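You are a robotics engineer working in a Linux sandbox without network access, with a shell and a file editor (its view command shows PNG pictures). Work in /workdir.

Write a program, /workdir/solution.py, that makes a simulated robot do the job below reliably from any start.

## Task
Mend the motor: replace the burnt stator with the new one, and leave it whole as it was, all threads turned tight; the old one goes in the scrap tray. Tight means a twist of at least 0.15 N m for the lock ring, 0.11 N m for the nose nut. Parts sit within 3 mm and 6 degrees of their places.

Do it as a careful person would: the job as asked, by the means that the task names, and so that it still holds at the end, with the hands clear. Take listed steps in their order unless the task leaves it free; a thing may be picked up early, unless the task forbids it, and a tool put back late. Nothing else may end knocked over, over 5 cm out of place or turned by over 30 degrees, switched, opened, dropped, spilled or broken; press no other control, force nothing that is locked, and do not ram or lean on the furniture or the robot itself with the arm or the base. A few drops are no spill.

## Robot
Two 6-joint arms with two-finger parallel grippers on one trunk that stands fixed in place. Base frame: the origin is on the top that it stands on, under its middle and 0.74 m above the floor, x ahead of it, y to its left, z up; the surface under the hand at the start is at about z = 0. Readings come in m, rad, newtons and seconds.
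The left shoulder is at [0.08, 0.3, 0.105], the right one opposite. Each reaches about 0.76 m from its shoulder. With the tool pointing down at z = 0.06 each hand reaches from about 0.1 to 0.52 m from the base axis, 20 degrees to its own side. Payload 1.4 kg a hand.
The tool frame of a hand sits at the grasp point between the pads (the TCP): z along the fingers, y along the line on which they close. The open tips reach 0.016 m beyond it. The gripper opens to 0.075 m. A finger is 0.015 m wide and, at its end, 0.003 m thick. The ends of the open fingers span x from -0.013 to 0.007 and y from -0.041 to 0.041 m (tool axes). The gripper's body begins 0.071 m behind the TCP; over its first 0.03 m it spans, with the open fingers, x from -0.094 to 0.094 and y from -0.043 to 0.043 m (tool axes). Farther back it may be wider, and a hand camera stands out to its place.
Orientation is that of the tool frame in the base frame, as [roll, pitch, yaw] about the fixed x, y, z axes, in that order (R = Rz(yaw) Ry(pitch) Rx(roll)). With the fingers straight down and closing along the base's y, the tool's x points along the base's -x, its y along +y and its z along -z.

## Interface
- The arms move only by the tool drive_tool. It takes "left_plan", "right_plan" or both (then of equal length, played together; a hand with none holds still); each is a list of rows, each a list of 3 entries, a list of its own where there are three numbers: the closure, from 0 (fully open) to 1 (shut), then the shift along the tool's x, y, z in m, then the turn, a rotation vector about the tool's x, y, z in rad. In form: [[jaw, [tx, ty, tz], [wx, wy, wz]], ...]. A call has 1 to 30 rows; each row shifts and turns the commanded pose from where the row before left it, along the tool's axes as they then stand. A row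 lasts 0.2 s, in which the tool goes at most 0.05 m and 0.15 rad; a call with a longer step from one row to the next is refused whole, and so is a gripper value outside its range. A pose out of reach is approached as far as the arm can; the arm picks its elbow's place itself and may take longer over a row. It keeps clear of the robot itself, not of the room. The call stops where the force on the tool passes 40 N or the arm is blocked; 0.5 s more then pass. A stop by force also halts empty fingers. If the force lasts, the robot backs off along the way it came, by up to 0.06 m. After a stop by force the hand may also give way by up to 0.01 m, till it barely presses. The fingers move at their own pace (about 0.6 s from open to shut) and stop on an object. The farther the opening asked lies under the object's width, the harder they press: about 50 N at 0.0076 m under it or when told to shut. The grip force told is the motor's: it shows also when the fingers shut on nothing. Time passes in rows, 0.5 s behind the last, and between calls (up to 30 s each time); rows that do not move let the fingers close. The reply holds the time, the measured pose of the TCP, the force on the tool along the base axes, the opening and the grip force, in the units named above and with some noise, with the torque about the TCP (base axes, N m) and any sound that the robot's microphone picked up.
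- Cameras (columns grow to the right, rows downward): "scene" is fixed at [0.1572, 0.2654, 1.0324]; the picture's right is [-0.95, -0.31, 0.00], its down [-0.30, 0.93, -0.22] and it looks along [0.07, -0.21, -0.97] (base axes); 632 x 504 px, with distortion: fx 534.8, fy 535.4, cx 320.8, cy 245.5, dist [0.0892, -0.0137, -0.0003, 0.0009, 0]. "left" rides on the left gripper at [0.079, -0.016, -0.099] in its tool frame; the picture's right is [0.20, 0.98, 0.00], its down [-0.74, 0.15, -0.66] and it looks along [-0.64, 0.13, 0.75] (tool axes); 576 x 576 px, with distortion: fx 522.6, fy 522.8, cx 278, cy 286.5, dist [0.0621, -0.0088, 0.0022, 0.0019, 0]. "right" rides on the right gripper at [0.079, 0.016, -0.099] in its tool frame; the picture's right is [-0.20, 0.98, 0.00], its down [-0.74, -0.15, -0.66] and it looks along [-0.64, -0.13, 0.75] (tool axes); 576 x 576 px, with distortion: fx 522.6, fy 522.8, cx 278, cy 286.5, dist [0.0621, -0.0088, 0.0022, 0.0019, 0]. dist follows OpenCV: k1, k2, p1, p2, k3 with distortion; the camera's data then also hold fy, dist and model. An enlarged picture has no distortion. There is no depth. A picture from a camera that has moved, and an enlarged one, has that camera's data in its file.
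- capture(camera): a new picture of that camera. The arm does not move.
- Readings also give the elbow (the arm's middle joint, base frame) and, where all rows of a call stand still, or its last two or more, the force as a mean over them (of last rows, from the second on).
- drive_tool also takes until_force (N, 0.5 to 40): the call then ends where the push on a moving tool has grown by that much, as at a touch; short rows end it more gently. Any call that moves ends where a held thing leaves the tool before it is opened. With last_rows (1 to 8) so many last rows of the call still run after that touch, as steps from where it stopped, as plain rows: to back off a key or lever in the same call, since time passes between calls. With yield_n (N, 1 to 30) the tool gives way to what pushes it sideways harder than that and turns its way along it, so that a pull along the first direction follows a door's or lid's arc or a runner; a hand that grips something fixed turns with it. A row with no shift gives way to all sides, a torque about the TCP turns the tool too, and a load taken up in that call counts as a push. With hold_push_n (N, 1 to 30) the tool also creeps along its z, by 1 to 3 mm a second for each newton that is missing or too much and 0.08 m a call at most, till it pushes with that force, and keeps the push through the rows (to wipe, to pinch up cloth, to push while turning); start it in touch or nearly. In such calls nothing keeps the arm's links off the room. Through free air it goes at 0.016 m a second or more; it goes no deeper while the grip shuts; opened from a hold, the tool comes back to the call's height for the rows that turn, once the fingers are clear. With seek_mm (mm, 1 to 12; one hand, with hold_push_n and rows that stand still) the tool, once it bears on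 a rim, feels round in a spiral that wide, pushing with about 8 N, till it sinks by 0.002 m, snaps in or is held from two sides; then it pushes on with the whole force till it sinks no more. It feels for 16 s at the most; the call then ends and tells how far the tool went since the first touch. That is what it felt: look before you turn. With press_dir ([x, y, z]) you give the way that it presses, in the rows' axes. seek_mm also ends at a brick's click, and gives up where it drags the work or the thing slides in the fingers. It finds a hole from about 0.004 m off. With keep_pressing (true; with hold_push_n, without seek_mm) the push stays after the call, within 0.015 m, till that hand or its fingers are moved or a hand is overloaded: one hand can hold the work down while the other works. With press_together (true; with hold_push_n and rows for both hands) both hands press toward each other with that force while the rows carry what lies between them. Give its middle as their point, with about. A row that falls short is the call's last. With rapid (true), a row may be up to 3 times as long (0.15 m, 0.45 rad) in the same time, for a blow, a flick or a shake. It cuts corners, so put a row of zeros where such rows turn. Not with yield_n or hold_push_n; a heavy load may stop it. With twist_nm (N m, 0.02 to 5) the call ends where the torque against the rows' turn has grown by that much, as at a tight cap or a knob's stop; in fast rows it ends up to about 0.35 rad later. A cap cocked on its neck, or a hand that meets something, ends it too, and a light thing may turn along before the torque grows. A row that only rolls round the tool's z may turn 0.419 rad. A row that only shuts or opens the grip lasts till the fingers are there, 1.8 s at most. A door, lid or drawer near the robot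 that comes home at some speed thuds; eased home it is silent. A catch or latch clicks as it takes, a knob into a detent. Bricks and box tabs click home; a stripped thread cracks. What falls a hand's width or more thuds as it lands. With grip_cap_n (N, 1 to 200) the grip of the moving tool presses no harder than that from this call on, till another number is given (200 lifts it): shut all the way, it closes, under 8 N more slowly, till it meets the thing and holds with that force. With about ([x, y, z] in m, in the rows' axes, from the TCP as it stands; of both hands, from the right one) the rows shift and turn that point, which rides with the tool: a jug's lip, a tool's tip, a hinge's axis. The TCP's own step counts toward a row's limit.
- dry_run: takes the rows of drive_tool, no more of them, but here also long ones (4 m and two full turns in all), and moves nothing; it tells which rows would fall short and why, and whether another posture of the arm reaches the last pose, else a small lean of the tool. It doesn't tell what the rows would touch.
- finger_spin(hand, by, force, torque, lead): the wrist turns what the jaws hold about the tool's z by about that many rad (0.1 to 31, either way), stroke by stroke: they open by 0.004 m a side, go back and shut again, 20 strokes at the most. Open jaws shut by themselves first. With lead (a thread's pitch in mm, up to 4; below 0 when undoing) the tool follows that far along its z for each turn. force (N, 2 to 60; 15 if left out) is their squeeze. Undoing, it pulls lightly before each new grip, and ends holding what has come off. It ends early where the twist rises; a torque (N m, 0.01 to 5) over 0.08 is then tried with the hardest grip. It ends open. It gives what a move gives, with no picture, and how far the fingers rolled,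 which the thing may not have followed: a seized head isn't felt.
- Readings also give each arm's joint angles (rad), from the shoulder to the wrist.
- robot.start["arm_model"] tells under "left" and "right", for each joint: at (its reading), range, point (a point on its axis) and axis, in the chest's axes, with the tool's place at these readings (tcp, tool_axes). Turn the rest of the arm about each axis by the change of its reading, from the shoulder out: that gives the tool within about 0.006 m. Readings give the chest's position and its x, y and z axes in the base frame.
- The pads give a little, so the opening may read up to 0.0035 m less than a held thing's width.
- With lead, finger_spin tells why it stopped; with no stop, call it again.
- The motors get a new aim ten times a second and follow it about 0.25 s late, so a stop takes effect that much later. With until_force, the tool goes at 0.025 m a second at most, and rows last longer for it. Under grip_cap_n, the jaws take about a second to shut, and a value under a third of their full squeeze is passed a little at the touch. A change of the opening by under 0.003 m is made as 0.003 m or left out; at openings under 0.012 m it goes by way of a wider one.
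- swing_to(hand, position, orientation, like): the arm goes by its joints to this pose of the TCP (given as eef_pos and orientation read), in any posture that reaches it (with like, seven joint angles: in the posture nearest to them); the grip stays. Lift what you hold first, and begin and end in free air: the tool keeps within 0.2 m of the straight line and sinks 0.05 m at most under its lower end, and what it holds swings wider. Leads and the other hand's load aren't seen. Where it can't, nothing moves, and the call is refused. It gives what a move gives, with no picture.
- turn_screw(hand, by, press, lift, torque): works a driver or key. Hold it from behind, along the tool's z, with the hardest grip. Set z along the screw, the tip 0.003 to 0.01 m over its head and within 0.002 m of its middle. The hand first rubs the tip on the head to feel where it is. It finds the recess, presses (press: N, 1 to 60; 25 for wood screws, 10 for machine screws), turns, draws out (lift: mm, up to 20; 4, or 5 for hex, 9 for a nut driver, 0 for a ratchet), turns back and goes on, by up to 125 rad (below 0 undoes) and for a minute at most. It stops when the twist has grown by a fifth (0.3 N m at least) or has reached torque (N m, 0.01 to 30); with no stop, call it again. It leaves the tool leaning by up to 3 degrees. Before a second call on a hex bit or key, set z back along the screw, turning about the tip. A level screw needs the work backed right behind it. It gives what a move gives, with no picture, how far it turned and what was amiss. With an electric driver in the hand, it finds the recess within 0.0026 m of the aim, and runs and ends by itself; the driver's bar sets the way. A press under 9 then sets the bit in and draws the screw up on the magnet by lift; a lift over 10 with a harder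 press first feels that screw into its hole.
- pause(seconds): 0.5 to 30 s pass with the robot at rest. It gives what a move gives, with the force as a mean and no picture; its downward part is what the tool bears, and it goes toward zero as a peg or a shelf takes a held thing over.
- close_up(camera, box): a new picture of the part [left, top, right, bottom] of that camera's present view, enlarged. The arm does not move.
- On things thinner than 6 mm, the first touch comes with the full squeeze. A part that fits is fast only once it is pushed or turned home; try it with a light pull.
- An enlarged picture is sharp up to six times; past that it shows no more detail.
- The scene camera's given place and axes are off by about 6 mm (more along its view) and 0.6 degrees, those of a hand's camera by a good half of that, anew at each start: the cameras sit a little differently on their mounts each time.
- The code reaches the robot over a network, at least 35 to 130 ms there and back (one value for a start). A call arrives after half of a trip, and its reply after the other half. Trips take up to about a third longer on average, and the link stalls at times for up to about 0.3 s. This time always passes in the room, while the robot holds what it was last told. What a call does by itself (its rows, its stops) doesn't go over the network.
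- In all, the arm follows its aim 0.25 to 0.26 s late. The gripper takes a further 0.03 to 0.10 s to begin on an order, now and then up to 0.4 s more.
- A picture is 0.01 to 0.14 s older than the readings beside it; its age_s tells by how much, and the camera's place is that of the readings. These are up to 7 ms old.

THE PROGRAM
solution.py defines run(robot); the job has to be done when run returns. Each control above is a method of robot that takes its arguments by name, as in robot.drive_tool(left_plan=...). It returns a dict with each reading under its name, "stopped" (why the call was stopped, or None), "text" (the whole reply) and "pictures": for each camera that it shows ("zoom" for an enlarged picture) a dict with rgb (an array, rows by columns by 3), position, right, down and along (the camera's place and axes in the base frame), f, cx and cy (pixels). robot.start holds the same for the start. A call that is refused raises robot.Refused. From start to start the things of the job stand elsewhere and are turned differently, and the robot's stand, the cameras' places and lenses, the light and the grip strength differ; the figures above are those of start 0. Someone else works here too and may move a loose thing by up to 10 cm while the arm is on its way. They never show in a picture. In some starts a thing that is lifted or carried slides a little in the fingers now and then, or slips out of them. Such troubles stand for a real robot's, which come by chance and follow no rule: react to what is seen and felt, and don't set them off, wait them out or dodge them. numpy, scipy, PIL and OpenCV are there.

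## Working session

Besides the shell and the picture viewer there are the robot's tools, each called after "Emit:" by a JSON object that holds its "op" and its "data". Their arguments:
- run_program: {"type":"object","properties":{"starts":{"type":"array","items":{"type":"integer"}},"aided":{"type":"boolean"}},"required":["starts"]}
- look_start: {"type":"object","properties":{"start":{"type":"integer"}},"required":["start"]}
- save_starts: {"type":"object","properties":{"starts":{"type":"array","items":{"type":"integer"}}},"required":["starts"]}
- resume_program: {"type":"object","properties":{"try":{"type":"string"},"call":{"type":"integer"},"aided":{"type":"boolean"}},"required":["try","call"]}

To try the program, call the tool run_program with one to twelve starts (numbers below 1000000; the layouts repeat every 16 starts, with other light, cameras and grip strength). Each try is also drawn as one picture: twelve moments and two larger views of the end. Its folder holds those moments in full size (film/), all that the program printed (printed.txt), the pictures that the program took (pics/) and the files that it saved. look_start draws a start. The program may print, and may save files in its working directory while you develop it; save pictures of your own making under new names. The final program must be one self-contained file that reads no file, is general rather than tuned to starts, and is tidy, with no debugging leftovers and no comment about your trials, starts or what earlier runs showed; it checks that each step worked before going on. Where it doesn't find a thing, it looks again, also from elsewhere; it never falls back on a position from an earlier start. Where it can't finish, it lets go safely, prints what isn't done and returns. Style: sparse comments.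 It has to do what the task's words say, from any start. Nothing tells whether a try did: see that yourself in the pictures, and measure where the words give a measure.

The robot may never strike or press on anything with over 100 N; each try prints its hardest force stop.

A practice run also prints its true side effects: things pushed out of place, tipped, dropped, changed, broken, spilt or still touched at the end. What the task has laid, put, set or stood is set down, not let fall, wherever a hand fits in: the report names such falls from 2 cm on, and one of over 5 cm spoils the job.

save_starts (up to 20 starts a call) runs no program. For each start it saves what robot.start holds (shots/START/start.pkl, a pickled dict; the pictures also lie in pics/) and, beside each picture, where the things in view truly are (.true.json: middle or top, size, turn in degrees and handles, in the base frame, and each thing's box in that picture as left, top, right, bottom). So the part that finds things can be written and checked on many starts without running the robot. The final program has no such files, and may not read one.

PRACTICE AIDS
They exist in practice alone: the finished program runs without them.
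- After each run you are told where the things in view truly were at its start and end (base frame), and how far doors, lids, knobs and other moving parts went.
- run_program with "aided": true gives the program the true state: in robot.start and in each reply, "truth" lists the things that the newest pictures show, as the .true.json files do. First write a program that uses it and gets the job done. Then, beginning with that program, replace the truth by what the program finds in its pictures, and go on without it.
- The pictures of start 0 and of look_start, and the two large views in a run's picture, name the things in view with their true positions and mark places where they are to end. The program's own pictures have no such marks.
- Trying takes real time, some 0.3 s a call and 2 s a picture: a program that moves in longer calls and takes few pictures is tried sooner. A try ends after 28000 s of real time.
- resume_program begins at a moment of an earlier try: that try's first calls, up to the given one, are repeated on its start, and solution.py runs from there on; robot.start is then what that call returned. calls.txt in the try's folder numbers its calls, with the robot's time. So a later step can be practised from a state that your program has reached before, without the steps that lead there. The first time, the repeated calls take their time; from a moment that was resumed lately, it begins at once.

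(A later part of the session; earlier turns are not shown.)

```bash
cd /workdir; ls; wc -l src/*.py; cat clean.sh; cat dl.sh; cat sy.sh
```

```text
b1.py
build.sh
c1.py
c2.py
c3.py
c4.py
c5.py
c6.py
c7.py
clean.sh
dl.sh
e1.py
e2.py
e3.py
ed.py
f1.py
f2.py
f3.py
f4.py
geo.py
kin0.py
lg.py
lib.py
ls1.py
ls2.py
m1.py
mk.py
mont.py
n1.py
n2.py
os1.py
os2.py
p1.py
p2.py
p3.py
pics
rp.py
runs
s1.py
s2.py
s3.py
s4.py
s5.py
s6.py
shots
sl.py
solution.py
src
src_v1
src_v2
src_v3
src_v4
src_v5
src_v6
start0
sy.sh
t1.py
td.py
tmp
ts.py
ts2.py
v1.py
vm.py
vw.py
w1.py
wb.py
wb2.py
z1.py
z2.py
z3.py
z4.py
z5.py
z6.py
z7.py
z8.py
   323 src/10_base.py
   148 src/20_plate.py
   306 src/25_parts.py
   325 src/30_hand.py
   844 src/40_job.py
   218 src/dev_tail.py
    57 src/exp1.py
    29 src/exp2.py
    28 src/exp3.py
    52 src/exp4.py
    36 src/exp5.py
    24 src/exp6.py
    64 src/exp7.py
     7 src/exp8.py
    19 src/exp9.py
    89 src/expb.py
    25 src/expc.py
     3 src/expd.py
  2597 total
#!/bin/bash
cd /workdir; cat src/10_base.py src/20_plate.py src/25_parts.py src/30_hand.py src/40_job.py > solution.py
python3 - <<'P'
import ast,re,collections
s=open('/workdir/solution.py').read();t=ast.parse(s)
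names=collections.Counter(re.findall(r'[A-Za-z_]\w*',s))
for n in ast.walk(t):
    if isinstance(n,(ast.FunctionDef,ast.ClassDef)) and names[n.name]<2 and not n.name.startswith('__') and n.name!='run': print('unused def',n.name)
    if isinstance(n,ast.Name) and isinstance(n.ctx,ast.Store) and names[n.id]<2 and n.id!='_': print('unused name',n.id,n.lineno)
    if isinstance(n,ast.Attribute) and isinstance(n.ctx,ast.Store) and names[n.attr]<2: print('unused attr',n.attr,n.lineno)
    if isinstance(n,ast.FunctionDef):
        loads={m.id for m in ast.walk(n) if isinstance(m,ast.Name) and isinstance(m.ctx,ast.Load)}
        for a in n.args.args:
            if a.arg not in loads and a.arg!='self': print('unused arg',n.name,a.arg)
        for m in ast.walk(n):
            if isinstance(m,ast.Name) and isinstance(m.ctx,ast.Store) and m.id not in loads and m.id!='_': print('unused local',n.name,m.id)
L=[len(l) for l in s.split('\n')];print(len(L),'lines; over 120:',sum(l>120 for l in L),'over 130:',sum(l>130 for l in L),'max',max(L))
P
#!/bin/bash
# dl.sh run : drops and mishaps
grep '@@\|\*\*\|force' runs/$1/say.txt | grep -v dry_run | sed 's/ tilt 0 / /g;s/  */ /g;s/Mishap in //' | cut -c1-${W:-150} | head -${N:-30}
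#!/bin/bash
# sy.sh run from to
grep -v 'twirl\|comes_away(.*False\|learn_seat\|dry_run' runs/$1/say.txt | awk -v a=${2:-0} -v b=${3:-9999} '{n=substr($1,2)+0; if(n>=a&&n<=b)print}' | sed 's/ tilt 0//g;s/ -> None |/ |/;s/  */ /g' | cut -c1-${W:-190}
```

```bash
cd /workdir; N=80 ./dl.sh 038_start119; ls runs/038_start119 | head -30
```

```text
#168 t227 @@ DROP nose nut lean 0.99 | tcp[-69.6 100.6 77. ] r1.49 l-0.99 w21.8 foot[-76.4 85.2 70.4] hold[ 3.8 0. 17.7] 12.7 tw-0.01
#169 t228 ** park(nut): the part slipped out of the fingers | tcp[-70. 100.7 76.6] r1.50 l-0.99 w74.8 tw-0.03
#216 t292 @@ DROP propeller washer lean 0.91 | tcp[-69.9 99.2 74.7] r-0.99 l0.90 w23.4 foot[-66.5 84.9 59.8] hold[ 2.5 0. 20.8] 8.6 tw0.06
#217 t293 ** park(washer): the part slipped out of the fingers | tcp[-70.7 98.3 73.3] r-1.00 l0.91 w75.0 tw0.01
#254 t333 @@ DROP rotor bell lean 0.95 | tcp[-96.8 174.5 74.9] r-0.99 l0.93 w52.5 foot[-88.4 156.8 54.7] hold[ 4.5 0. 27.7] 12.9 tw0.02
#255 t334 ** park(bell): the part slipped out of the fingers | tcp[-96.4 173.5 75.6] r-0.99 l0.95 w75.0 tw0.01
#381 t495 ** pick(stator .): the new stator is not where it was | tcp[ -12.3 -137.4 38.9] r-0.04 l0.25 w61.0 tw0.06
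#629 t768 ** fetch(washer): the propeller washer lies out of reach | tcp[-0.4 -0.8 96.3] r0.52 l0.15 w44.0 tw-0.08
#667 t808 ** put_on(washer): the propeller washer is not home | tcp[ -5. 2.8 111.3] r0.00 l0.60 w45.2 tw-0.07
#675 t818 ** shut(washer T[448.1 84.7 72.8] yaw -29 35): the fingers missed the propeller washer | tcp[-1. 1.6 93.3] r0.00 l0.15 w7.4 tw0.00
#683 t826 ** shut(washer T[448.4 85. 73. ] yaw -29 35): the fingers missed the propeller washer | tcp[-0.8 0.5 95.5] r0.00 l0.15 w7.4 tw0.01
#691 t835 ** shut(washer T[448.5 85.1 74.1] yaw -29 35): the fingers missed the propeller washer | tcp[-1.4 0.8 97.2] r0.01 l0.15 w7.4 tw-0.04
#701 t844 ** shut(washer T[449.5 86.3 73.7] yaw -28 35): the fingers missed the propeller washer | tcp[-0.7 0.3 90.9] r0.01 l0.14 w7.4 tw0.02
#709 t853 ** shut(washer T[449.4 86.1 74.4] yaw -28 35): the fingers missed the propeller washer | tcp[ 0.4 -0.4 95.1] r0.01 l0.15 w7.4 tw-0.02
#717 t861 ** shut(washer T[449.4 86.1 73.2] yaw -28 35): the fingers missed the propeller washer | tcp[-1.4 0.4 96.5] r0.01 l0.15 w7.4 tw0.02
#781 t916 ** take_off(propeller): the propeller is not on the shaft | tcp[ -1. -1.9 109.2] r0.51 l0.16 w45.4 tw0.01
#950 t1052 ** Trouble in search(washer): the propeller washer cannot be found | tcp[-302.2 45.9 149.4] r-1.50 l-0.00 w45.4 tw0.06
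calls.txt
ck.pkl
film
film.png
log.pkl
pics
printed.txt
say.txt
solution.py
views.pkl
```

```bash
cd /workdir; cat src/40_job.py | sed -n 1,430p
```

```text
# ---------------------------------------------------------------- what stands on the table

LEANS = np.arange(-6, 9) * 0.075
ANY_LEAN = {lean: abs(lean) for lean in np.arange(-9, 13) * 0.075}
ROLLS = np.arange(-10, 11) * 0.195
FIRM, HARD = 35, 200
TRAY_FLOOR = 4 * MM
APPROACH = 45 * MM


def is_upright(pose):
    return pose[2, 2] > np.cos(0.1)


def wobble(pose):
    return 0.01 if is_upright(pose) else 0.05


def opening(kind):
    return min(OPEN, 2 * kind.radius + 20 * MM)


def masked(view, things):
    view = copy.copy(view)
    for kind, pose in things:
        view.hidden = view.hidden | covered(view, kind.bulk, pose)
    return view


def pick_pose(kind, pose, yaw, lean, shallow):
    """Tool pose for taking a loose part, with the fingertips at its foot or just past its middle."""
    if kind is PROPELLER:
        yaw += wrap(bearing(pose[:2, 0]) - yaw, np.pi)
    centre, low = middle(kind, pose), lowest(kind, pose) + 0.8 * MM
    if not shallow:
        return grip_pose(centre[:2], low + (kind.tips - 0.8 * MM) * (kind is BELL), yaw, lean)
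    tool = hand_down((0, 0), 0, yaw, lean)
    if kind is PROPELLER:
        squaring = np.cross(tool[:3, 1], pose[:3, 1]) * np.sign(tool[:3, 1] @ pose[:3, 1])
        tool = nudged(tool, np.r_[0, 0, 0, 0.7 * squaring])
    tool = shifted(tool, centre - apply(tool, [0, 0, TIP - 4.5 * MM]))
    return shifted(tool, UP * max(low - 0.5 * MM - apply(tool, finger_points(opening(kind)))[:, 2].min(), 0))


class Bench:
    """What is known of the things on the table."""
    MAP = cells(0.32) + [0.22, 0.32, 0]

    def __init__(self, hand):
        self.hand = hand
        self.stack = {kind: kind.seat for kind in (NUT, WASHER, PROPELLER, BELL, SPACER, RING, OLD)}
        self.places = {}
        self.either_way = {WASHER, PROPELLER, SPACER, RING, OLD, NEW}
        self.tray = self.leaflet = None
        self.blades, self.wiring = 0.0, -1
        self.bare = np.zeros(self.MAP.shape[:2], bool)

    @property
    def axis(self):
        return self.hand.motor[:2, 3]

    def fixtures(self):
        return [(kind, self.hand.motor @ frame(X * x * self.wiring)) for kind, x in ((PLUG, 62 * MM), (WIRES, 39 * MM))]

    def things(self, but):
        stacked = {kind: flat(self.axis, self.blades, z) for kind, z in {BASE: 0, **self.stack}.items()}
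        return self.fixtures() + [(kind, pose) for kind, pose in {**self.places, **stacked}.items() if kind is not but]

    def note(self, kind, pose):
        """Record where a loose part lies. If its ends look alike but differ, it is still the same way up."""
        tracked = kind.two_way and kind not in self.either_way and kind in self.places
        self.places[kind] = upside_down(kind, pose) if tracked and pose[:3, 2] @ self.places[kind][:3, 2] < 0 else pose
        return self.places[kind]

    def as_gripped(self, kind, pose, tool):
        """A part that fits either way up is taken to have its foot toward the fingertips."""
        return upside_down(kind, pose) if kind in self.either_way and pose[:3, 2] @ tool[:3, 2] > 0 else pose

    def solids(self, but):
        """Upright prisms: pose, half sides, corner radius and height."""
        motor = self.hand.motor
        solids = [(motor, PLATE[:2], 0, PLATE[2]), (motor, 0, 4 * MM, SHAFT_TIP)]
        for kind, pose in self.things(but):
            centre = middle(kind, pose)
            outline = BLADES if kind is PROPELLER else (0, kind.radius)
            solids.append((flat(centre, bearing(pose[:2, 0])), *outline, 2 * centre[2] - lowest(kind, pose)))
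        return solids

    def in_tray(self, points):
        """How far the points lie inside the tray's rim."""
        if self.tray is None:
            return -1.0
        return -beyond(apply(inverse(self.tray), points), TRAY.half, TRAY.radius)

    def off_leaflet(self, points):
        """How far the points lie before or beside the leaflet's sloping face."""
        if self.leaflet is None:
            return np.ones(1)
        x, y, z = apply(inverse(self.leaflet), points).T
        return np.maximum(abs(x) - 0.215, 0.342 * z - 0.94 * (y + LEAFLET.half[1]))

    def under_blades(self, kind, point, spare=5 * MM):
        """Whether a part that goes on after the propeller would lie under it here."""
        local = apply(inverse(flat(self.axis, self.blades)), point)
        return kind in (WASHER, NUT) and beyond(local, *BLADES) < kind.radius + spare

    def clearance(self, points, but=None, floor=-1.0):
        """The least distance from the points to anything that rises above floor."""
        z = points[:, 2]
        gaps = [np.maximum(beyond(apply(inverse(pose), points), half, radius), z - top)
                for pose, half, radius, top in self.solids(but) if top > floor + 4 * MM]
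        gaps.append(np.maximum(abs(self.in_tray(points) - 3 * MM) - 4 * MM, z - 25 * MM))
        return min(np.min(gaps), self.off_leaflet(points).min())

    def inside_another(self, kind, pose):
        centre = middle(kind, pose)
        return any(norm(centre - middle(other, at)) < 0.8 * (kind.core + other.core) for other, at in self.things(kind))

    def floors(self, kind, spot, eye):
        """Heights at which a part that shows at this spot may rest: on the table, or on or against a thing."""
        floors = np.arange(-4 * MM, SHAFT_TIP, 4 * MM)
        points = eye + (spot - eye) * (floors[:, None] + kind.patch.level - eye[2]) / (spot - eye)[2]
        borne = (floors < 5 * MM) | (self.in_tray(points) > -kind.radius) & (floors < 25 * MM)
        for pose, half, radius, top in self.solids(kind):
            borne |= (beyond(apply(inverse(pose), points), half, radius) < kind.radius) & (floors < top + 10 * MM)
        return floors[borne]

    def without_known(self, view, but):
        """The view with the held part masked, and every other thing whose place is known."""
        hand = self.hand
        return masked(view, self.things(but) + ([(hand.held, hand.pose @ hand.hold)] if hand.held else []))

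    def sight(self, kind, view, near, reach):
        """The pose of a loose part, or of the tray, within reach of a place in this view; None if it is not there."""
        clean = self.without_known(view, kind)
        if kind is TRAY:
            return next(iter(TRAY.find([clean], near, reach, HALF_TURN)), None)
        found = []
        # A part that lies on another one shows only in the whole view, where a stranger is sooner taken for it.
        for seen, doubt in ((clean, 0), (masked(view, self.fixtures()), 0.1)):
            for worth, pose in self.likenesses(kind, seen, near, reach):
                found.append((worth - doubt, pose))
                if worth - doubt > 0.72:
                    break
            worth, pose = max(found, key=first, default=(0, None))
            if worth > 0.45:
                return self.along_blades([view], pose) if kind is PROPELLER else pose
        return None

    def likenesses(self, kind, view, near, reach):
        """Merit and pose of what looks like the part, first where it was last seen."""
        edges = Edges(view)
        if kind in self.places:
            known = self.places[kind]
            poses = [shifted(known, UP * z) for z in (-3 * MM, 0, 3 * MM)]
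            match, pose = edges.fit(kind, poses, lattice(X, Y, 10 * MM), spread(3 * MM, wobble(known)))
            yield merit(view, kind, match, pose) + 0.1 if is_upright(known) else match + 0.15, pose
        for spot in kind.patch.find([view], near, reach, HALF_TURN if kind is PROPELLER else (0.0,), count=3):
            spot = shifted(spot, UP * kind.patch.level)
            if self.off_leaflet(spot[:3, 3]) > 0:
                yield edges.lying(kind, spot, self.floors(kind, spot[:3, 3], view.pose[:3, 3]))

    @staticmethod
    def along_blades(views, pose, swing=6):
        """The propeller's pose with its x axis turned onto the blades."""
        yaw = bearing(pose[:2, 0])
        yaws = yaw + np.arange(-swing, swing + 0.1) * DEG
        found = PROPELLER.patch.find(views, pose[:2, 3], CELL / 4, yaws, pose[2, 3])
        return pose @ frame(R=turn(UP * (bearing(found[0][:2, 0]) - yaw))) if found else pose

    def hide_shaft(self, view, kind, foot):
        """Mask the stretch of the shaft that stands out of a part."""
        top = foot + kind.height
        for radius, end in ((4.2 * MM, SHAFT_TIP), (7.6 * MM, SLEEVE_TOP)):
            if top < end:
                view.hidden |= covered(view, lathe([(radius, top + MM), (radius, end)]), self.hand.motor)
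        return view

    def level_on_shaft(self, kind, view):
        """The height of the part's foot if this view shows it on the shaft, else None."""
        self.hide_shaft(view, kind, kind.seat + 2 * MM)
        rises = UP * np.arange(-2 * MM, SHAFT_TIP + MM - kind.seat, MM / 3)[:, None]
        freedom = [0.2 * MM, 0.2 * MM, MM, 0.005, 0.005, 0.005]
        match, pose = Edges(view).fit(kind, [flat(self.axis, 0, kind.seat)], rises, freedom)
        least, fill = (0.25, 0.15) if kind.vivid else (0.45, 0.3)
        return pose[2, 3] if match > least and colour_shares(view, kind, pose)[0] > fill else None

    def still_bare(self, view, kind, pose):
        """Whether this view shows only mat where the part is to stand; if not, the map is put right."""
        mat, seen = laid_flat([self.without_known(view, kind)], is_mat, self.MAP)
        near = norm((self.MAP - middle(kind, pose))[..., :2], 2) < kind.radius + 15 * MM
        taken = near & (cv2.blur(seen - mat, (3, 3)) > 0.9)
        self.bare &= ~taken
        return not taken.any()

    def free_spots(self, kind, rolls, now):
        """Places and hand yaws for laying a part on bare mat, those near the motor and the present roll first."""
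        room = ndimage.distance_transform_edt(np.pad(self.bare, 1))[1:-1, 1:-1] * CELL
        for spare, radii, bearings in ((30 * MM, (0.2, 0.38), (-0.9, 1.3)), (15 * MM, (0.18, 0.46), (-1.25, 1.8))):
            spots = [(self.hand.chain.base + r * heading(az), az + roll, abs(roll - now))
                     for r in np.arange(*radii, 0.02) for az in np.arange(*bearings, 0.07) for roll in rolls]
            for xy, yaw, _ in sorted(spots, key=lambda spot: norm(spot[0] - self.axis) + 0.04 * spot[2]):
                points = spine(kind, flat(xy, yaw)) * [1, 1, 0]
                index = np.clip(np.round((points - self.MAP[0, 0])[:, :2] / CELL), 0, len(room) - 1).astype(int)
                need = kind.radius + spare
                if room[tuple(index.T)].min() > need and self.clearance(points, kind) > need + 5 * MM:
                    if not self.under_blades(kind, points[0], 35 * MM):
                        yield xy, yaw


# ---------------------------------------------------------------- the job

NEAR_SWEEP = [(0.19, az, 0.19, 0, 0.2) for az in (0.8, 0.4, 0, -0.4, -0.8, -1.15)]
FAR_SWEEP = [(0.25, az, 0.24, 0, 0.5) for az in (-1.1, -0.7, -0.3, 0.1, 0.5, 0.9)]
INNER_SWEEP = [(0.19, az, 0.15, roll, 0) for az, roll in ((0.4, 1.5), (0.4, -1.5), (-0.4, -1.5), (-1.1, -1.5))]
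SEARCHES = [(0.68, (0, 0.8, -0.8, 1.5, -1.5), True), (0.62, (1.5, 0.8, -0.8), False), (0.5, (-1.5, -0.8, 0.8), True)]


class Job:
    def __init__(self, robot):
        self.robot, self.hand = robot, Hand(robot)
        self.bench = Bench(self.hand)
        self.scene_shift = np.zeros(3)
        self.yaws = {}
        self.misses = 0
        self.unmoved = False
        self.todo = [('take off', kind) for kind in self.bench.stack]
        self.todo += [('lay out', kind) for kind in self.bench.stack if kind is not OLD]
        self.todo += [('put on', kind) for kind in (NEW, RING, SPACER, BELL, PROPELLER, WASHER, NUT)]

    def mend(self, leave=0):
        while len(self.todo) > leave:
            verb, kind = self.todo[0]
            self.persist(self.put_on if verb == 'put on' else self.take_off, kind)
            self.todo.pop(0)

    def make_room(self, kind):
        """Move what keeps the fingers from a part: its neighbours, or the propeller's blades over it."""
        bench, leave = self.bench, len(self.todo)
        hidden = kind not in bench.places or bench.under_blades(kind, middle(kind, bench.places[kind]), 40 * MM)
        above = [part for part in (WASHER, PROPELLER) if hidden and part in bench.stack]
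        loose = [part for part in bench.places if part not in (kind, OLD)] + [kind]
        self.todo[:0] = [*(('take off', part) for part in above), *(('lay out', part) for part in loose),
                         *(('put on', part) for part in above[::-1])]
        self.mend(leave)

    def persist(self, step, kind):
        for attempt in range(12):
            try:
                if self.hand.held and kind not in self.bench.stack:
                    if step == self.put_on and attempt % 2 == 0:
                        self.park(kind)
                elif attempt:
                    self.recover(kind)
                return step(kind)
            except Mishap as mishap:
                reason = str(mishap)
        raise Trouble(reason)

    def recover(self, kind):
        """Find out where the part is after a mishap."""
        hand, bench = self.hand, self.bench
        here = hand.pose[:2, 3]
        hand.open(opening(kind))
        if kind in bench.stack or norm(here - bench.axis) < 0.05:
            if self.inspect(kind, above=SHAFT_TIP + 10 * MM):
                return
        self.search(kind, bench.places[kind][:2, 3] if kind in bench.places else here)

    def retire(self):
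        """Put down what is held and take the hand clear."""
        hand = self.hand
        kind = hand.held
        try:
            if kind and kind not in self.bench.stack:
                self.park(kind)
        except (Mishap, Trouble):
            pass
        hand.open(OPEN)
        hand.travel(hand_down(hand.chain.base + [0.26, 0], 0.15, 0))

    # -- looking round

    def scene(self):
        view = View(self.robot.capture(camera='scene')['pictures']['scene'])
        view.pose = shifted(view.given, self.scene_shift)
        return view

    def sweep(self, lookouts):
        hand = self.hand
        for r, az, z, roll, lean in lookouts:
            pose = self.choose([hand_down(hand.chain.base + r * heading(az), z, az + roll, lean)], OPEN, rise=0)
            if pose is not None:
                hand.travel(pose)
                yield hand.look()

    def watch(self, xy, rolls):
        """A view from above a place, or None if the arm cannot get there."""
        hand, az = self.hand, self.hand.azimuth(xy)
        poses = (backed(grip_pose(xy - short * heading(az + roll), 0, az + roll, lean), z)
                 for z, short in ((0.124, 0.025), (0.09, 0.01))
                 for roll in rolls for lean in (0, 0.15, 0.3, 0.45, -0.2))
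        pose = self.choose(poses, hand.width, rise=0)
        if pose is None:
            return None
        hand.travel(pose)
        return hand.look()

    def survey(self):
        hand, bench = self.hand, self.bench
        scene, views, seated = self.scene(), [], False
        for lookouts in (NEAR_SWEEP, FAR_SWEEP, INNER_SWEEP):
            views += self.sweep(lookouts)
            seated = seated or hand.learn_seat(views)
            close = seated and (self.find_motor([scene]) or self.find_motor(views))
            if close:
                break
        else:
            raise Trouble('the fingertips or the motor cannot be made out')
        for view in views + close:
            view.pose = hand.camera(view, hand.state)
        yaw = hand.state[hand.MOTOR][2]
        for plate in PLATE_PATCH.find([scene], bench.axis, 0.03, [yaw]):
            self.scene_shift = hand.motor[:3, 3] - plate[:3, 3]
            scene.pose = shifted(scene.given, self.scene_shift)
        views += close + [scene]
        bench.blades = bearing(bench.along_blades(views[:-1], flat(bench.axis, yaw, PROPELLER.seat), 90)[:2, 0])
        plugs = {side: apply(hand.motor, cells(8 * MM) + [side * 60 * MM, 0, 15 * MM]) for side in (-1, 1)}
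        bench.wiring = min(plugs, key=lambda side: laid_flat(views[:-1], is_navy, plugs[side])[0].sum())
        bench.bare = cv2.blur(laid_flat(views, is_mat, bench.MAP)[0], (3, 3)) > 0.25
        bench.leaflet = next(iter(LEAFLET.find(views, (0.48, 0), 0.25, np.arange(-200, -40, 4) * DEG)), None)
        bench.tray = next(iter(TRAY.find(views, (0.25, 0.05), 0.3, HALF_TURN)), None)
        self.search(NEW, next(iter(self.spots(NEW, views)), None))

    def find_motor(self, views):
        """Close views of the motor's plate that agree with each other; none if it is not found."""
        hand = self.hand
        for plate in PLATE_PATCH.find(views, hand.chain.base + 0.33 * heading(-0.4), 0.25, HALF_TURN, count=2):
            before, close = (hand.state.copy(), hand.cov), []
            for roll in (0, -0.9, 0.9, 0):
                view = self.watch(plate[:2, 3], [roll])
                if view and not close:
                    guess = plate_near(view, plate)
                    hand.state[hand.MOTOR] = *guess[:2, 3], bearing(guess[:2, 0])
                if view and hand.learn_plate(view, rough=True):
                    close, plate = close + [view], hand.motor
            if len(close) > 1:
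                return close
            hand.state, hand.cov = before
        return []

    def spots(self, kind, views):
        """Places within the arm's reach where the views show the colour and size of a thing."""
        patch, base = TRAY if kind is TRAY else kind.patch, self.hand.chain.base
        yaws = HALF_TURN[::3] if kind in (TRAY, PROPELLER) else (0.0,)
        found = (pose[:3, 3] for pose in patch.find(views, base + [0.15, -0.1], 0.45, yaws, count=6))
        # The robot's mast stands at the origin and leans back; the arm stays this side of it.
        near = (at for at in found if 0.09 < norm(at[:2] - base) < 0.55 and (at[0] > 0.05 or at[1] > 0.11))
        return [at[:2] for at in near if self.bench.off_leaflet(at) > 0][:3]

    def guesses(self, kind, near, mask):
        if near is not None:
            yield near
        for view in itertools.chain([None], self.sweep(NEAR_SWEEP + FAR_SWEEP + INNER_SWEEP), [None]):
            view = view or self.scene()
            view = self.bench.without_known(view, kind) if mask else masked(view, self.bench.fixtures())
            yield from self.spots(kind, [view])

    def search(self, kind, near=None):
        """Look for a loose part or the tray until it is seen from above. One that the blades may hide has to wait."""
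        bench = self.bench
        may_hide = kind in (WASHER, NUT) and PROPELLER in bench.stack
        for least, rolls, mask in SEARCHES[:1 if may_hide else None]:
            tried = []
            for guess in self.guesses(kind, near, mask):
                if all(norm(guess - xy) > 15 * MM for xy in tried):
                    tried.append(guess)
                    if self.look_for(kind, guess, rolls, least):
                        return
        bench.places.pop(kind, None)
        if not may_hide:
            raise Trouble('the %s cannot be found' % ('scrap tray' if kind is TRAY else kind.name))

    def look_for(self, kind, guess, rolls, least):
        bench = self.bench
        view = self.watch(guess, rolls)
        pose = view and bench.sight(kind, view, guess, 0.12)
        if pose is None:
            return False
        if kind is TRAY:
            bench.tray = pose
            return True
        self.yaws[kind] = hand_yaw(self.hand.pose)
        if not is_upright(pose) or self.closely(kind, view, pose)[0] + kind.ragged < 0.62:
            merits, pose = self.study(kind, view, pose)
            if merits[0] < least or merits[:2][-1] < least - 0.2:
                return False
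        if bench.inside_another(kind, pose):
            return False
        self.unmoved = kind in bench.places and norm(middle(kind, pose) - middle(kind, bench.places[kind])) < 8 * MM
        bench.note(kind, pose)
        return True

    def study(self, kind, view, pose):
        """The merits and the pose of a part that may have tumbled, from views on several sides."""
        bench, centre = self.bench, middle(kind, pose)
        others = [self.watch(centre[:2], rolls) for rolls in ((-1.5, -0.8), (0, 0.4, -0.4), (1.5, 0.8))]
        views = [view] + [other for other in others if other]
        clean = [bench.without_known(seen, kind) for seen in views]
        on_another = np.mean([seen.sample(seen.project(centre[None]), seen.hidden) != 0 for seen in clean]) > 0.6
        edges = [Edges(seen) for seen in (views if on_another else clean)]
        steps = list(range(4 if kind is PROPELLER else 9)) + ([] if kind.two_way else [9, 10, 16])
        spot, floors = flat(centre, bearing(pose[:2, 0]), centre[2]), bench.floors(kind, centre, view.pose[:3, 3])
        merits, pose = tumbled(edges, kind, spot, floors, np.array(steps) * np.pi / 16, 0.16, 5 * MM)
        return merits, bench.along_blades(views, pose) if kind is PROPELLER else pose

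    def closely(self, kind, view, pose):
        """The match and the pose of a loose part in an enlarged picture."""
        return Edges(self.hand.zoom(view, kind, pose)).sharpen(kind, pose, spread(2 * MM, wobble(pose)))

    def choose(self, poses, width, but=None, floor=-1.0, rise=APPROACH, least=2 * MM):
        """The first of the tool poses that is clear of everything and within reach; tight fits come last."""
        hand, points, tight = self.hand, hand_points(width), []

        def reachable(pose):
            return hand.margin(pose) > (0.1 if rise else 0.02) and hand.can_reach(pose, rise)

        for pose in poses:
```

```bash
cd /workdir; cat src/40_job.py | sed -n 430,845p
```

```text
        for pose in poses:
            at = apply(pose, points)
            body = at[points[:, 2] < -0.05]
            room = self.bench.clearance(np.vstack([at, body + (backed(pose, rise) - pose)[:3, 3]]), but, floor)
            room = min(room, 2 * body[:, 2].min() - 2 * MM)
            if least < room <= 12 * MM:
                tight.append((-room, pose))
            elif room > 12 * MM and reachable(pose):
                return pose
        return next((pose for _, pose in sorted(tight, key=first) if reachable(pose)), None)

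    # -- on the table

    def fetch(self, kind):
        """Pick a part up so that it can go on the shaft; one that lies badly is first stood on a better spot."""
        leans = {lean: cost for cost, _, lean in reversed(self.shaft_grips(kind))}
        for _ in range(5):
            pose = self.bench.places.get(kind)
            if pose is not None and is_upright(pose) and self.pick(kind, leans):
                return
            if pose is None or not self.pick(kind, ANY_LEAN):
                self.make_room(kind)
                raise Mishap('the %s lies out of reach' % kind.name)
            self.park(kind)
        raise Mishap('the %s cannot be stood upright' % kind.name)

    def table_grips(self, kind, pose, leans):
        """Cost, tool pose, yaw, lean and shallowness of the grips that would hold a loose part."""
        az, upright = self.hand.azimuth(pose[:2, 3]), is_upright(pose)
        for yaw, lean, shallow in itertools.product(az + ROLLS, leans, (False, True) if upright else (True,)):
            tool = pick_pose(kind, pose, yaw, lean, shallow)
            _, askew, upward = (inverse(tool) @ self.bench.as_gripped(kind, pose, tool))[:3, 2]
            cost = leans[lean] + 0.1 * abs(wrap(hand_yaw(tool) - self.yaws.get(kind, az))) + 2 * shallow
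            if abs(askew) > 0.98:
                # By its ends, a part that has rolled against something can be brought out into the open.
                yield cost + 10, tool, yaw, lean, shallow
            elif abs(askew) < 0.4 and abs(wrap(hand_yaw(tool) - yaw)) < 0.1:
                yield cost + (0 if upright else 6 * upward + 3 * abs(askew)), tool, yaw, lean, shallow

    def pick(self, kind, leans):
        """Take a loose part with one of the leans, which come with their costs. False if no grip is possible."""
        hand, bench = self.hand, self.bench
        pose = bench.places[kind]
        if PROPELLER in bench.stack and bench.under_blades(kind, middle(kind, pose)):
            return False
        options = sorted(self.table_grips(kind, pose, leans), key=first)
        if abs(hand.width - opening(kind)) > 3 * MM:
            hand.open(opening(kind))
        least = -2 * MM if leans is ANY_LEAN else 2 * MM
        tool = self.choose((option[1] for option in options), opening(kind), kind, lowest(kind, pose), least=least)
        if tool is None:
            return False
        grip = next(option[2:] for option in options if option[1] is tool)
        for rise, go in ((APPROACH, hand.travel), (0.012, hand.move)):
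            go(backed(tool, rise))
            view, centre = hand.look(), middle(kind, pose)
            seen = bench.sight(kind, view, centre[:2], 0.02)
            if seen is None or abs(seen[:3, 2] @ pose[:3, 2]) < 0.9 or norm(middle(kind, seen) - centre) > 15 * MM:
                # A part that has just been found again in its place may only show badly from here.
                if not self.unmoved:
                    raise Mishap('the %s is not where it was' % kind.name)
                seen = pose
            if rise < 0.02:
                match, sharp = self.closely(kind, view, seen)
                seen = sharp if match > 0.3 else seen
            pose = bench.note(kind, seen)
            tool = pick_pose(kind, pose, *grip)
        self.unmoved = False
        hand.come_down(tool, (6 * MM, 2.5 * MM, 0))
        hand.shut(kind, bench.as_gripped(kind, pose, hand.pose), FIRM)
        del bench.places[kind]
        hand.shift(UP * 12 * MM, step=0.01)
        return True

    def rest_pose(self, xy, floor, yaw, lean):
        """Tool pose at which the held part, or else a fingertip, just touches the floor at xy."""
        hand = self.hand
        tool = hand_down((0, 0), 0, yaw, lean)
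        low = min(lowest(hand.held, tool @ hand.hold), apply(tool, FINGER[:, 0])[:, 2].min() + 0.5 * MM)
        return shifted(tool, np.r_[xy - middle(hand.held, tool @ hand.hold)[:2], floor - low])

    def park(self, kind):
        """Stand the held part on bare mat. If it cannot be righted yet, lay it so that the next grip can."""
        hand = self.hand
        lean = next(lean for lean in hand.lean - np.sign(hand.lean) * np.arange(3) * np.pi / 2 if abs(lean) < 1.2)
        rolls = (-1.5, 1.5) if abs(hand.lean) > 0.65 else ROLLS[::2]
        for most in (0.9, 0.8, 0.73, 0.65, 0.58, 0.5, 0.25):
            spots = self.bench.free_spots(kind, rolls, hand.stance(hand.pose)[3])
            poses = (self.rest_pose(xy, 0, yaw, np.clip(lean, -most, most)) for xy, yaw in spots)
            tool = self.choose(poses, opening(kind))
            if tool is not None:
                break
        else:
            raise Trouble('there is no room for the ' + kind.name)
        hand.travel(backed(tool, APPROACH))
        if not self.bench.still_bare(hand.look(), kind, tool @ hand.hold):
            raise Mishap('something lies in the way')
        self.set_down(kind, tool, opening(kind))

    def scrap(self, kind):
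        hand, bench = self.hand, self.bench
        width, lean = 2 * kind.radius + 12 * MM, wrap(hand.lean, np.pi / 2)
        options = sorted((abs(tip) + 0.1 * abs(roll), roll, tip) for roll in ROLLS for tip in np.arange(-2, 3) * 0.15)
        if bench.tray is None:
            self.search(TRAY)
        for _ in range(4):
            xy = bench.tray[:2, 3]
            poses = (self.rest_pose(xy, TRAY_FLOOR, hand.azimuth(xy) + roll, lean + tip) for _, roll, tip in options)
            tool = self.choose(poses, width)
            if tool is None:
                raise Trouble('the scrap tray is out of reach')
            hand.travel(backed(tool, APPROACH))
            tray = bench.sight(TRAY, hand.look(), xy, 0.03)
            if tray is None:
                self.search(TRAY, xy)
                continue
            bench.tray = tray
            if norm(tray[:2, 3] - xy) < 7 * MM:
                break
        else:
            raise Mishap('the scrap tray is not where it was')
        self.set_down(kind, tool, width)
        hand.dropped = False
        if bench.sight(TRAY, hand.look(), xy, 0.01) is None:
            self.search(TRAY, xy)
            self.search(kind, xy)
        if not self.lies_well(kind):
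            raise Mishap('the %s is not in the tray' % kind.name)

    def set_down(self, kind, tool, width):
        """Lower the held part until it bears, let go and see that it stands there."""
        hand, bench = self.hand, self.bench
        hand.move(shifted(tool, UP * 12 * MM))
        for step in np.array([14, 4, 4, 4]) * MM:
            if hand.shift(UP * -step, step=0.005) > 2 * MM - step:
                break
        pose = hand.pose @ hand.hold
        if hand.pose[2, 3] - tool[2, 3] > 10 * MM:
            bench.bare[norm(bench.MAP - pose[:3, 3], 2) < 0.05] = False
            raise Mishap('something lies in the way')
        hand.drive([hand.read])
        hand.open(width)
        bench.places[kind], self.yaws[kind] = pose, hand_yaw(tool)
        hand.move(backed(hand.pose, kind.height + 0.02))
        seen = bench.sight(kind, hand.look(), middle(kind, pose)[:2], 0.02)
        if seen is None:
            raise Mishap('the %s did not stay where it was put' % kind.name)
        bench.note(kind, seen)

    # -- on the shaft

    def within_reach(self, kind, z, rolls, lean):
        hand, axis = self.hand, self.bench.axis
        return all(hand.margin(grip_pose(axis, z + kind.tips, hand.azimuth(axis) + a, lean)) > 0.06 for a in rolls)

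    def stroke(self, kind, lean):
        """How far the hand can turn a threaded part to either side."""
        z, shares = kind.seat + kind.turns * PITCH + 5 * MM, np.array([1, -1, 0, 0.5])
        return next((a for a in np.arange(1.95, 0.5, -0.15) if self.within_reach(kind, z, shares * a, lean)), 0)

    def shaft_grips(self, kind, leans=LEANS):
        """Cost, roll and lean of the grips with which a part can go up and down the shaft, the cheapest first."""
        blades = wrap(self.bench.blades - self.hand.azimuth(self.bench.axis), np.pi)
        rolls = (blades, blades - np.sign(blades) * np.pi) if kind is PROPELLER else (0, 1.5, -1.5)
        grips = []
        for lean in leans:
            roll = next((roll for roll in rolls if self.within_reach(kind, SHAFT_TIP + 12 * MM, [roll], lean)), None)
            half = self.stroke(kind, lean) if kind.turns and roll is not None else 2
            if roll is not None and half:
                grips.append((abs(lean) + 0.05 * abs(roll) + 2 - half, roll, lean))
        return sorted(grips)

    def inspect(self, kind, grip=None, above=0.0):
        """Look at the part on the shaft from just above, with open fingers. False if it is not there."""
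        hand, bench = self.hand, self.bench
        if grip is None:
            grips = self.shaft_grips(kind)
            if not grips:
                raise Trouble('the motor is out of reach')
            grip = grips[0][1:]
        if abs(hand.width - opening(kind)) > 3 * MM:
            hand.open(opening(kind))
        for rise in (8 * MM, 20 * MM):
            z = max(kind.seat + kind.height, above) + rise
            hand.travel(grip_pose(bench.axis, z, hand.azimuth(bench.axis) + grip[0], grip[1]))
            view = hand.look()
            hand.learn_plate(view)
            level = bench.level_on_shaft(kind, view)
            if level is not None:
                bench.places.pop(kind, None)
                bench.stack[kind] = kind.seat if level < kind.seat + 2 * MM else level
                return True
        bench.stack.pop(kind, None)
        return False

    def grasp(self, kind, force, roll=None):
        """Close on a part on the shaft, from just above it or after a stroke."""
        hand, bench = self.hand, self.bench
        az, z = hand.azimuth(bench.axis), bench.stack[kind]
        now, lean = wrap(hand_yaw(hand.pose) - az), LEANS[abs(LEANS + hand.stance(hand.pose)[5]).argmin()]
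        if roll is None:
            roll = now
        else:
            rolls = np.linspace(now, roll, int(abs(roll - now) / 0.27) + 2)
            poses = (grip_pose(bench.axis, z + kind.tips + 4 * MM, az + a, lean) for a in rolls)
            hand.move(*poses, swing=0.3, rest=1, rapid=True)
            hand.learn_plate(hand.look())
        stages = (6 * MM, 2.5 * MM, 0) if roll == now else (0,)
        hand.come_down(grip_pose(bench.axis, z + kind.tips, az + roll, lean), stages)
        hand.shut(kind, flat(bench.axis, az + roll, z), force)

    def twirl(self, roll, bias, **options):
        """Turn the held part along its thread to this roll, bearing up or down by bias. True if it came tight."""
        hand, axis = self.hand, self.bench.axis
        az, foot = hand.azimuth(axis), hand.foot
        now = wrap(hand_yaw(hand.pose) - az)
        rolls = np.linspace(now, roll, int(abs(roll - now) / 0.14) + 2)[1:]
        poses = (hand.carry_pose(axis, foot + bias + (a - now) / (2 * np.pi) * PITCH, az + a) for a in rolls)
        tight = hand.drive([hand.as_read(pose) for pose in poses], **options)
        kind = hand.held
        level = self.bench.stack[kind] + (wrap(hand_yaw(hand.pose) - az) - now) / (2 * np.pi) * PITCH
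        self.bench.stack[kind] = np.clip(level, kind.seat, kind.seat + kind.turns * PITCH)
        return tight

    def comes_away(self, foot):
        """Pull lightly at the held part: whether it rises clear of the height that its thread would keep it at."""
        hand = self.hand
        hand.shift(UP * (foot + 12 * MM - hand.foot - (hand.aim - hand.read)[2, 3]), step=0.006)
        if hand.foot > foot + 4 * MM:
            return True
        hand.drive([hand.read])
        return False

    def lies_well(self, kind):
        """Whether a part that has come off may stay where it is."""
        bench, pose = self.bench, self.bench.places[kind]
        in_tray = bench.in_tray(middle(kind, pose)) > 15 * MM
        if kind is OLD:
            return in_tray and abs(pose[2, 2]) > 0.8 and not self.hand.dropped
        free = not in_tray and bench.clearance(spine(kind, pose), kind) > kind.radius + 20 * MM
        return free and is_upright(pose) and not bench.under_blades(kind, middle(kind, pose), 30 * MM)

    def take_off(self, kind):
        hand, bench = self.hand, self.bench
        if kind in bench.stack:
            if not self.inspect(kind):
                raise Mishap('the %s is not on the shaft' % kind.name)
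            if kind.turns:
                self.unscrew(kind)
            else:
                self.grasp(kind, FIRM)
            del bench.stack[kind]
            yaw, heights = hand_yaw(hand.pose), np.linspace(hand.foot, SHAFT_TIP + 12 * MM, 4)[1:]
            hand.move(*(hand.carry_pose(bench.axis, z, yaw) for z in heights), step=0.015)
        elif not hand.held:
            if kind not in bench.places and PROPELLER not in bench.stack:
                self.search(kind)
            if kind not in bench.places or self.lies_well(kind):
                return
            self.pick(kind, ANY_LEAN)
        for tries in range(4):
            if hand.held is OLD and (abs(hand.lean) < 0.45 or tries == 3):
                return self.scrap(kind)
            if hand.held:
                self.park(kind)
                if tries < 3 and (kind is OLD or not is_upright(bench.places[kind])):
                    self.pick(kind, ANY_LEAN)
        if kind is OLD and bench.in_tray(middle(kind, bench.places[kind])) < 15 * MM:
            raise Mishap('the %s lies out of reach' % kind.name)

    def unscrew(self, kind):
        hand = self.hand
        half = self.stroke(kind, -hand.stance(hand.pose)[5])
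        for _ in range(int(kind.turns * np.pi / half) + 5):
            self.grasp(kind, HARD, -half)
            foot = hand.foot + half / np.pi * PITCH
            self.twirl(half, 2 * MM)
            if self.comes_away(foot):
                return
            hand.open(opening(kind))
        raise Trouble('the %s does not come off' % kind.name)

    def put_on(self, kind):
        hand, bench = self.hand, self.bench
        start = kind.seat + kind.turns * PITCH
        if kind not in bench.stack:
            if not hand.held:
                self.fetch(kind)
            self.offer(kind)
        elif bench.stack[kind] > start + 2 * MM:
            self.grasp(kind, FIRM)
            self.press(start)
        if kind.turns:
            self.screw_on(kind)
        elif hand.held:
            hand.drive([hand.read])
        grip = wrap(hand_yaw(hand.pose) - hand.azimuth(bench.axis)), -hand.stance(hand.pose)[5]
        hand.open(opening(kind))
        if not self.inspect(kind, grip) or bench.stack[kind] != kind.seat:
            raise Mishap('the %s is not home' % kind.name)

    def measure(self):
        """See where the shaft is and how the part sits in the fingers."""
        hand, kind = self.hand, self.hand.held
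        view = hand.look()
        hand.learn_plate(view)
        tool, foot = hand.pose, hand.foot
        pose, axes, edges = tool @ hand.hold, tool[:3, :3], Edges(self.bench.hide_shaft(view, kind, foot))
        # The fingers mirror in the nut and blur its width, and so its distance: it is taken to slide only along them.
        free = kind is not NUT
        freedom = [2 * MM if free else 0.2 * MM, MM, 2 * MM, 0.01, 0.03, 0.01]
        poses = [nudged(pose, np.r_[axes[:, 1] * y, axes[:, 1] * tilt * free])
                 for y in (0, -MM, MM) for tilt in (0, -0.1, 0.1)]
        shifts = lattice(axes[:, 0] * (1 if free else 0.1), axes[:, 2], 7 * MM, 0.7 * MM)
        pose = edges.fit(kind, poses, shifts, freedom, axes)[1]
        edges = Edges(self.bench.hide_shaft(hand.zoom(view, kind, pose), kind, foot))
        match, pose = edges.sharpen(kind, pose, freedom, axes, 4 * free, np.arange(-3, 4) * 0.025)
        if match > 0.35:
            hand.hold = inverse(tool) @ pose

    def offer(self, kind):
        """Slide the held part down the shaft, to its seat or to the start of its thread."""
        hand, bench = self.hand, self.bench
        grips = self.shaft_grips(kind, [hand.lean]) if abs(hand.lean) < 0.7 else []
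        if not grips:
            self.park(kind)
            raise Mishap('the %s needs another grip' % kind.name)
        roll = grips[0][1]
        if kind.turns:
            rolls = np.arange(self.stroke(kind, hand.lean), 0, -0.15)
            roll = next((a for a in rolls if self.within_reach(kind, SHAFT_TIP + 10 * MM, [a], hand.lean)), roll)
        yaw = hand.azimuth(bench.axis) + roll
        if kind is PROPELLER:
            yaw -= wrap(bearing((hand.pose @ hand.hold)[:2, 0]) - hand_yaw(hand.pose), np.pi)
        lean = hand.lean
        hand.travel(hand.carry_pose(bench.axis, SHAFT_TIP + 10 * MM, yaw))
        self.measure()
        if abs(hand.lean - lean) > 0.1:
            raise Mishap('the %s has turned in the fingers' % kind.name)
        if kind.mouth < SHAFT_TIP:
            hand.come_down(hand.carry_pose(bench.axis, SHAFT_TIP, yaw), [3 * MM])
            hand.move(hand.carry_pose(bench.axis, kind.mouth + 10 * MM, yaw), step=0.012)
            self.measure()
        hand.come_down(hand.carry_pose(bench.axis, kind.mouth, yaw), (6 * MM, 3.5 * MM, 1.5 * MM))
        start = kind.seat + kind.turns * PITCH
        if kind is NUT:
            # Its thread starts too near the tip to tell by height; the first turn shows whether it is on.
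            hand.bear_down(9 * MM)
            hand.feel_round(2.5 * MM, 4.5 * MM)
        else:
            self.press(start)
        bench.stack[kind] = start

    def press(self, z):
        """Ease the held part down the shaft to height z; where it catches, feel round for the way in."""
        hand, radii = self.hand, [2.5 * MM, 4 * MM, 5.5 * MM]
        while hand.foot > z + MM:
            before = hand.foot
            hand.bear_down(np.clip(before - z + 5 * MM, 8 * MM, 11 * MM))
            if hand.foot > max(before - 3 * MM, z + MM):
                if not radii:
                    raise Mishap('the %s does not go down the shaft' % hand.held.name)
                hand.feel_round(radii.pop(0))
                if hand.foot < z + 2.5 * MM:
                    return

    def screw_on(self, kind):
        hand, bench = self.hand, self.bench
        half, fresh = self.stroke(kind, -hand.stance(hand.pose)[5]), hand.held
        if not half:
            raise Mishap('the hand cannot turn here')
        for _ in range(int(kind.turns * np.pi / half) + 5):
            if not hand.held:
                self.grasp(kind, FIRM, half)
            tight = self.twirl(-half, -4 * MM if fresh else -2 * MM, twist_nm=kind.twist + 0.04)
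            if fresh and self.comes_away(hand.foot):
                del bench.stack[kind]
                self.misses += 1
                if kind.two_way and self.misses % 2 == 0:
                    # The ring looks the same from both ends, but its thread takes only one way up.
                    bench.either_way.discard(kind)
                    hand.hold = upside_down(kind, hand.hold)
                raise Mishap('the thread of the %s did not catch' % kind.name)
            fresh = False
            hand.drive([hand.read])
            hand.open(opening(kind))
            if tight and self.tighten(kind):
                return
        raise Trouble('the %s does not come tight' % kind.name)

    def tighten(self, kind):
        """Wind the part up against its seat to about twice the twist asked for. False if it turns freely."""
        hand, axis = self.hand, self.bench.axis
        self.grasp(kind, HARD, 0.4)
        yaw, foot = hand_yaw(hand.pose), hand.foot
        for angle in np.arange(0.025, 0.6, 0.025):
            hand.drive([hand.as_read(hand.carry_pose(axis, foot, yaw - angle))], rest=2)
            if hand.twist > 2 * kind.twist + 0.02:
                return True
        hand.open(opening(kind))
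        return False


def run(robot):
    job = Job(robot)
    try:
        job.survey()
        job.mend()
    except (Mishap, Trouble, robot.Refused) as trouble:
        left = ', '.join('%s the %s' % (verb, kind.name) for verb, kind in job.todo)
        print('Stopped: %s. Not done: %s.' % (trouble, left))
    try:
        job.retire()
    except (Mishap, robot.Refused) as trouble:
        print('The hand is not drawn back: %s.' % trouble)
```

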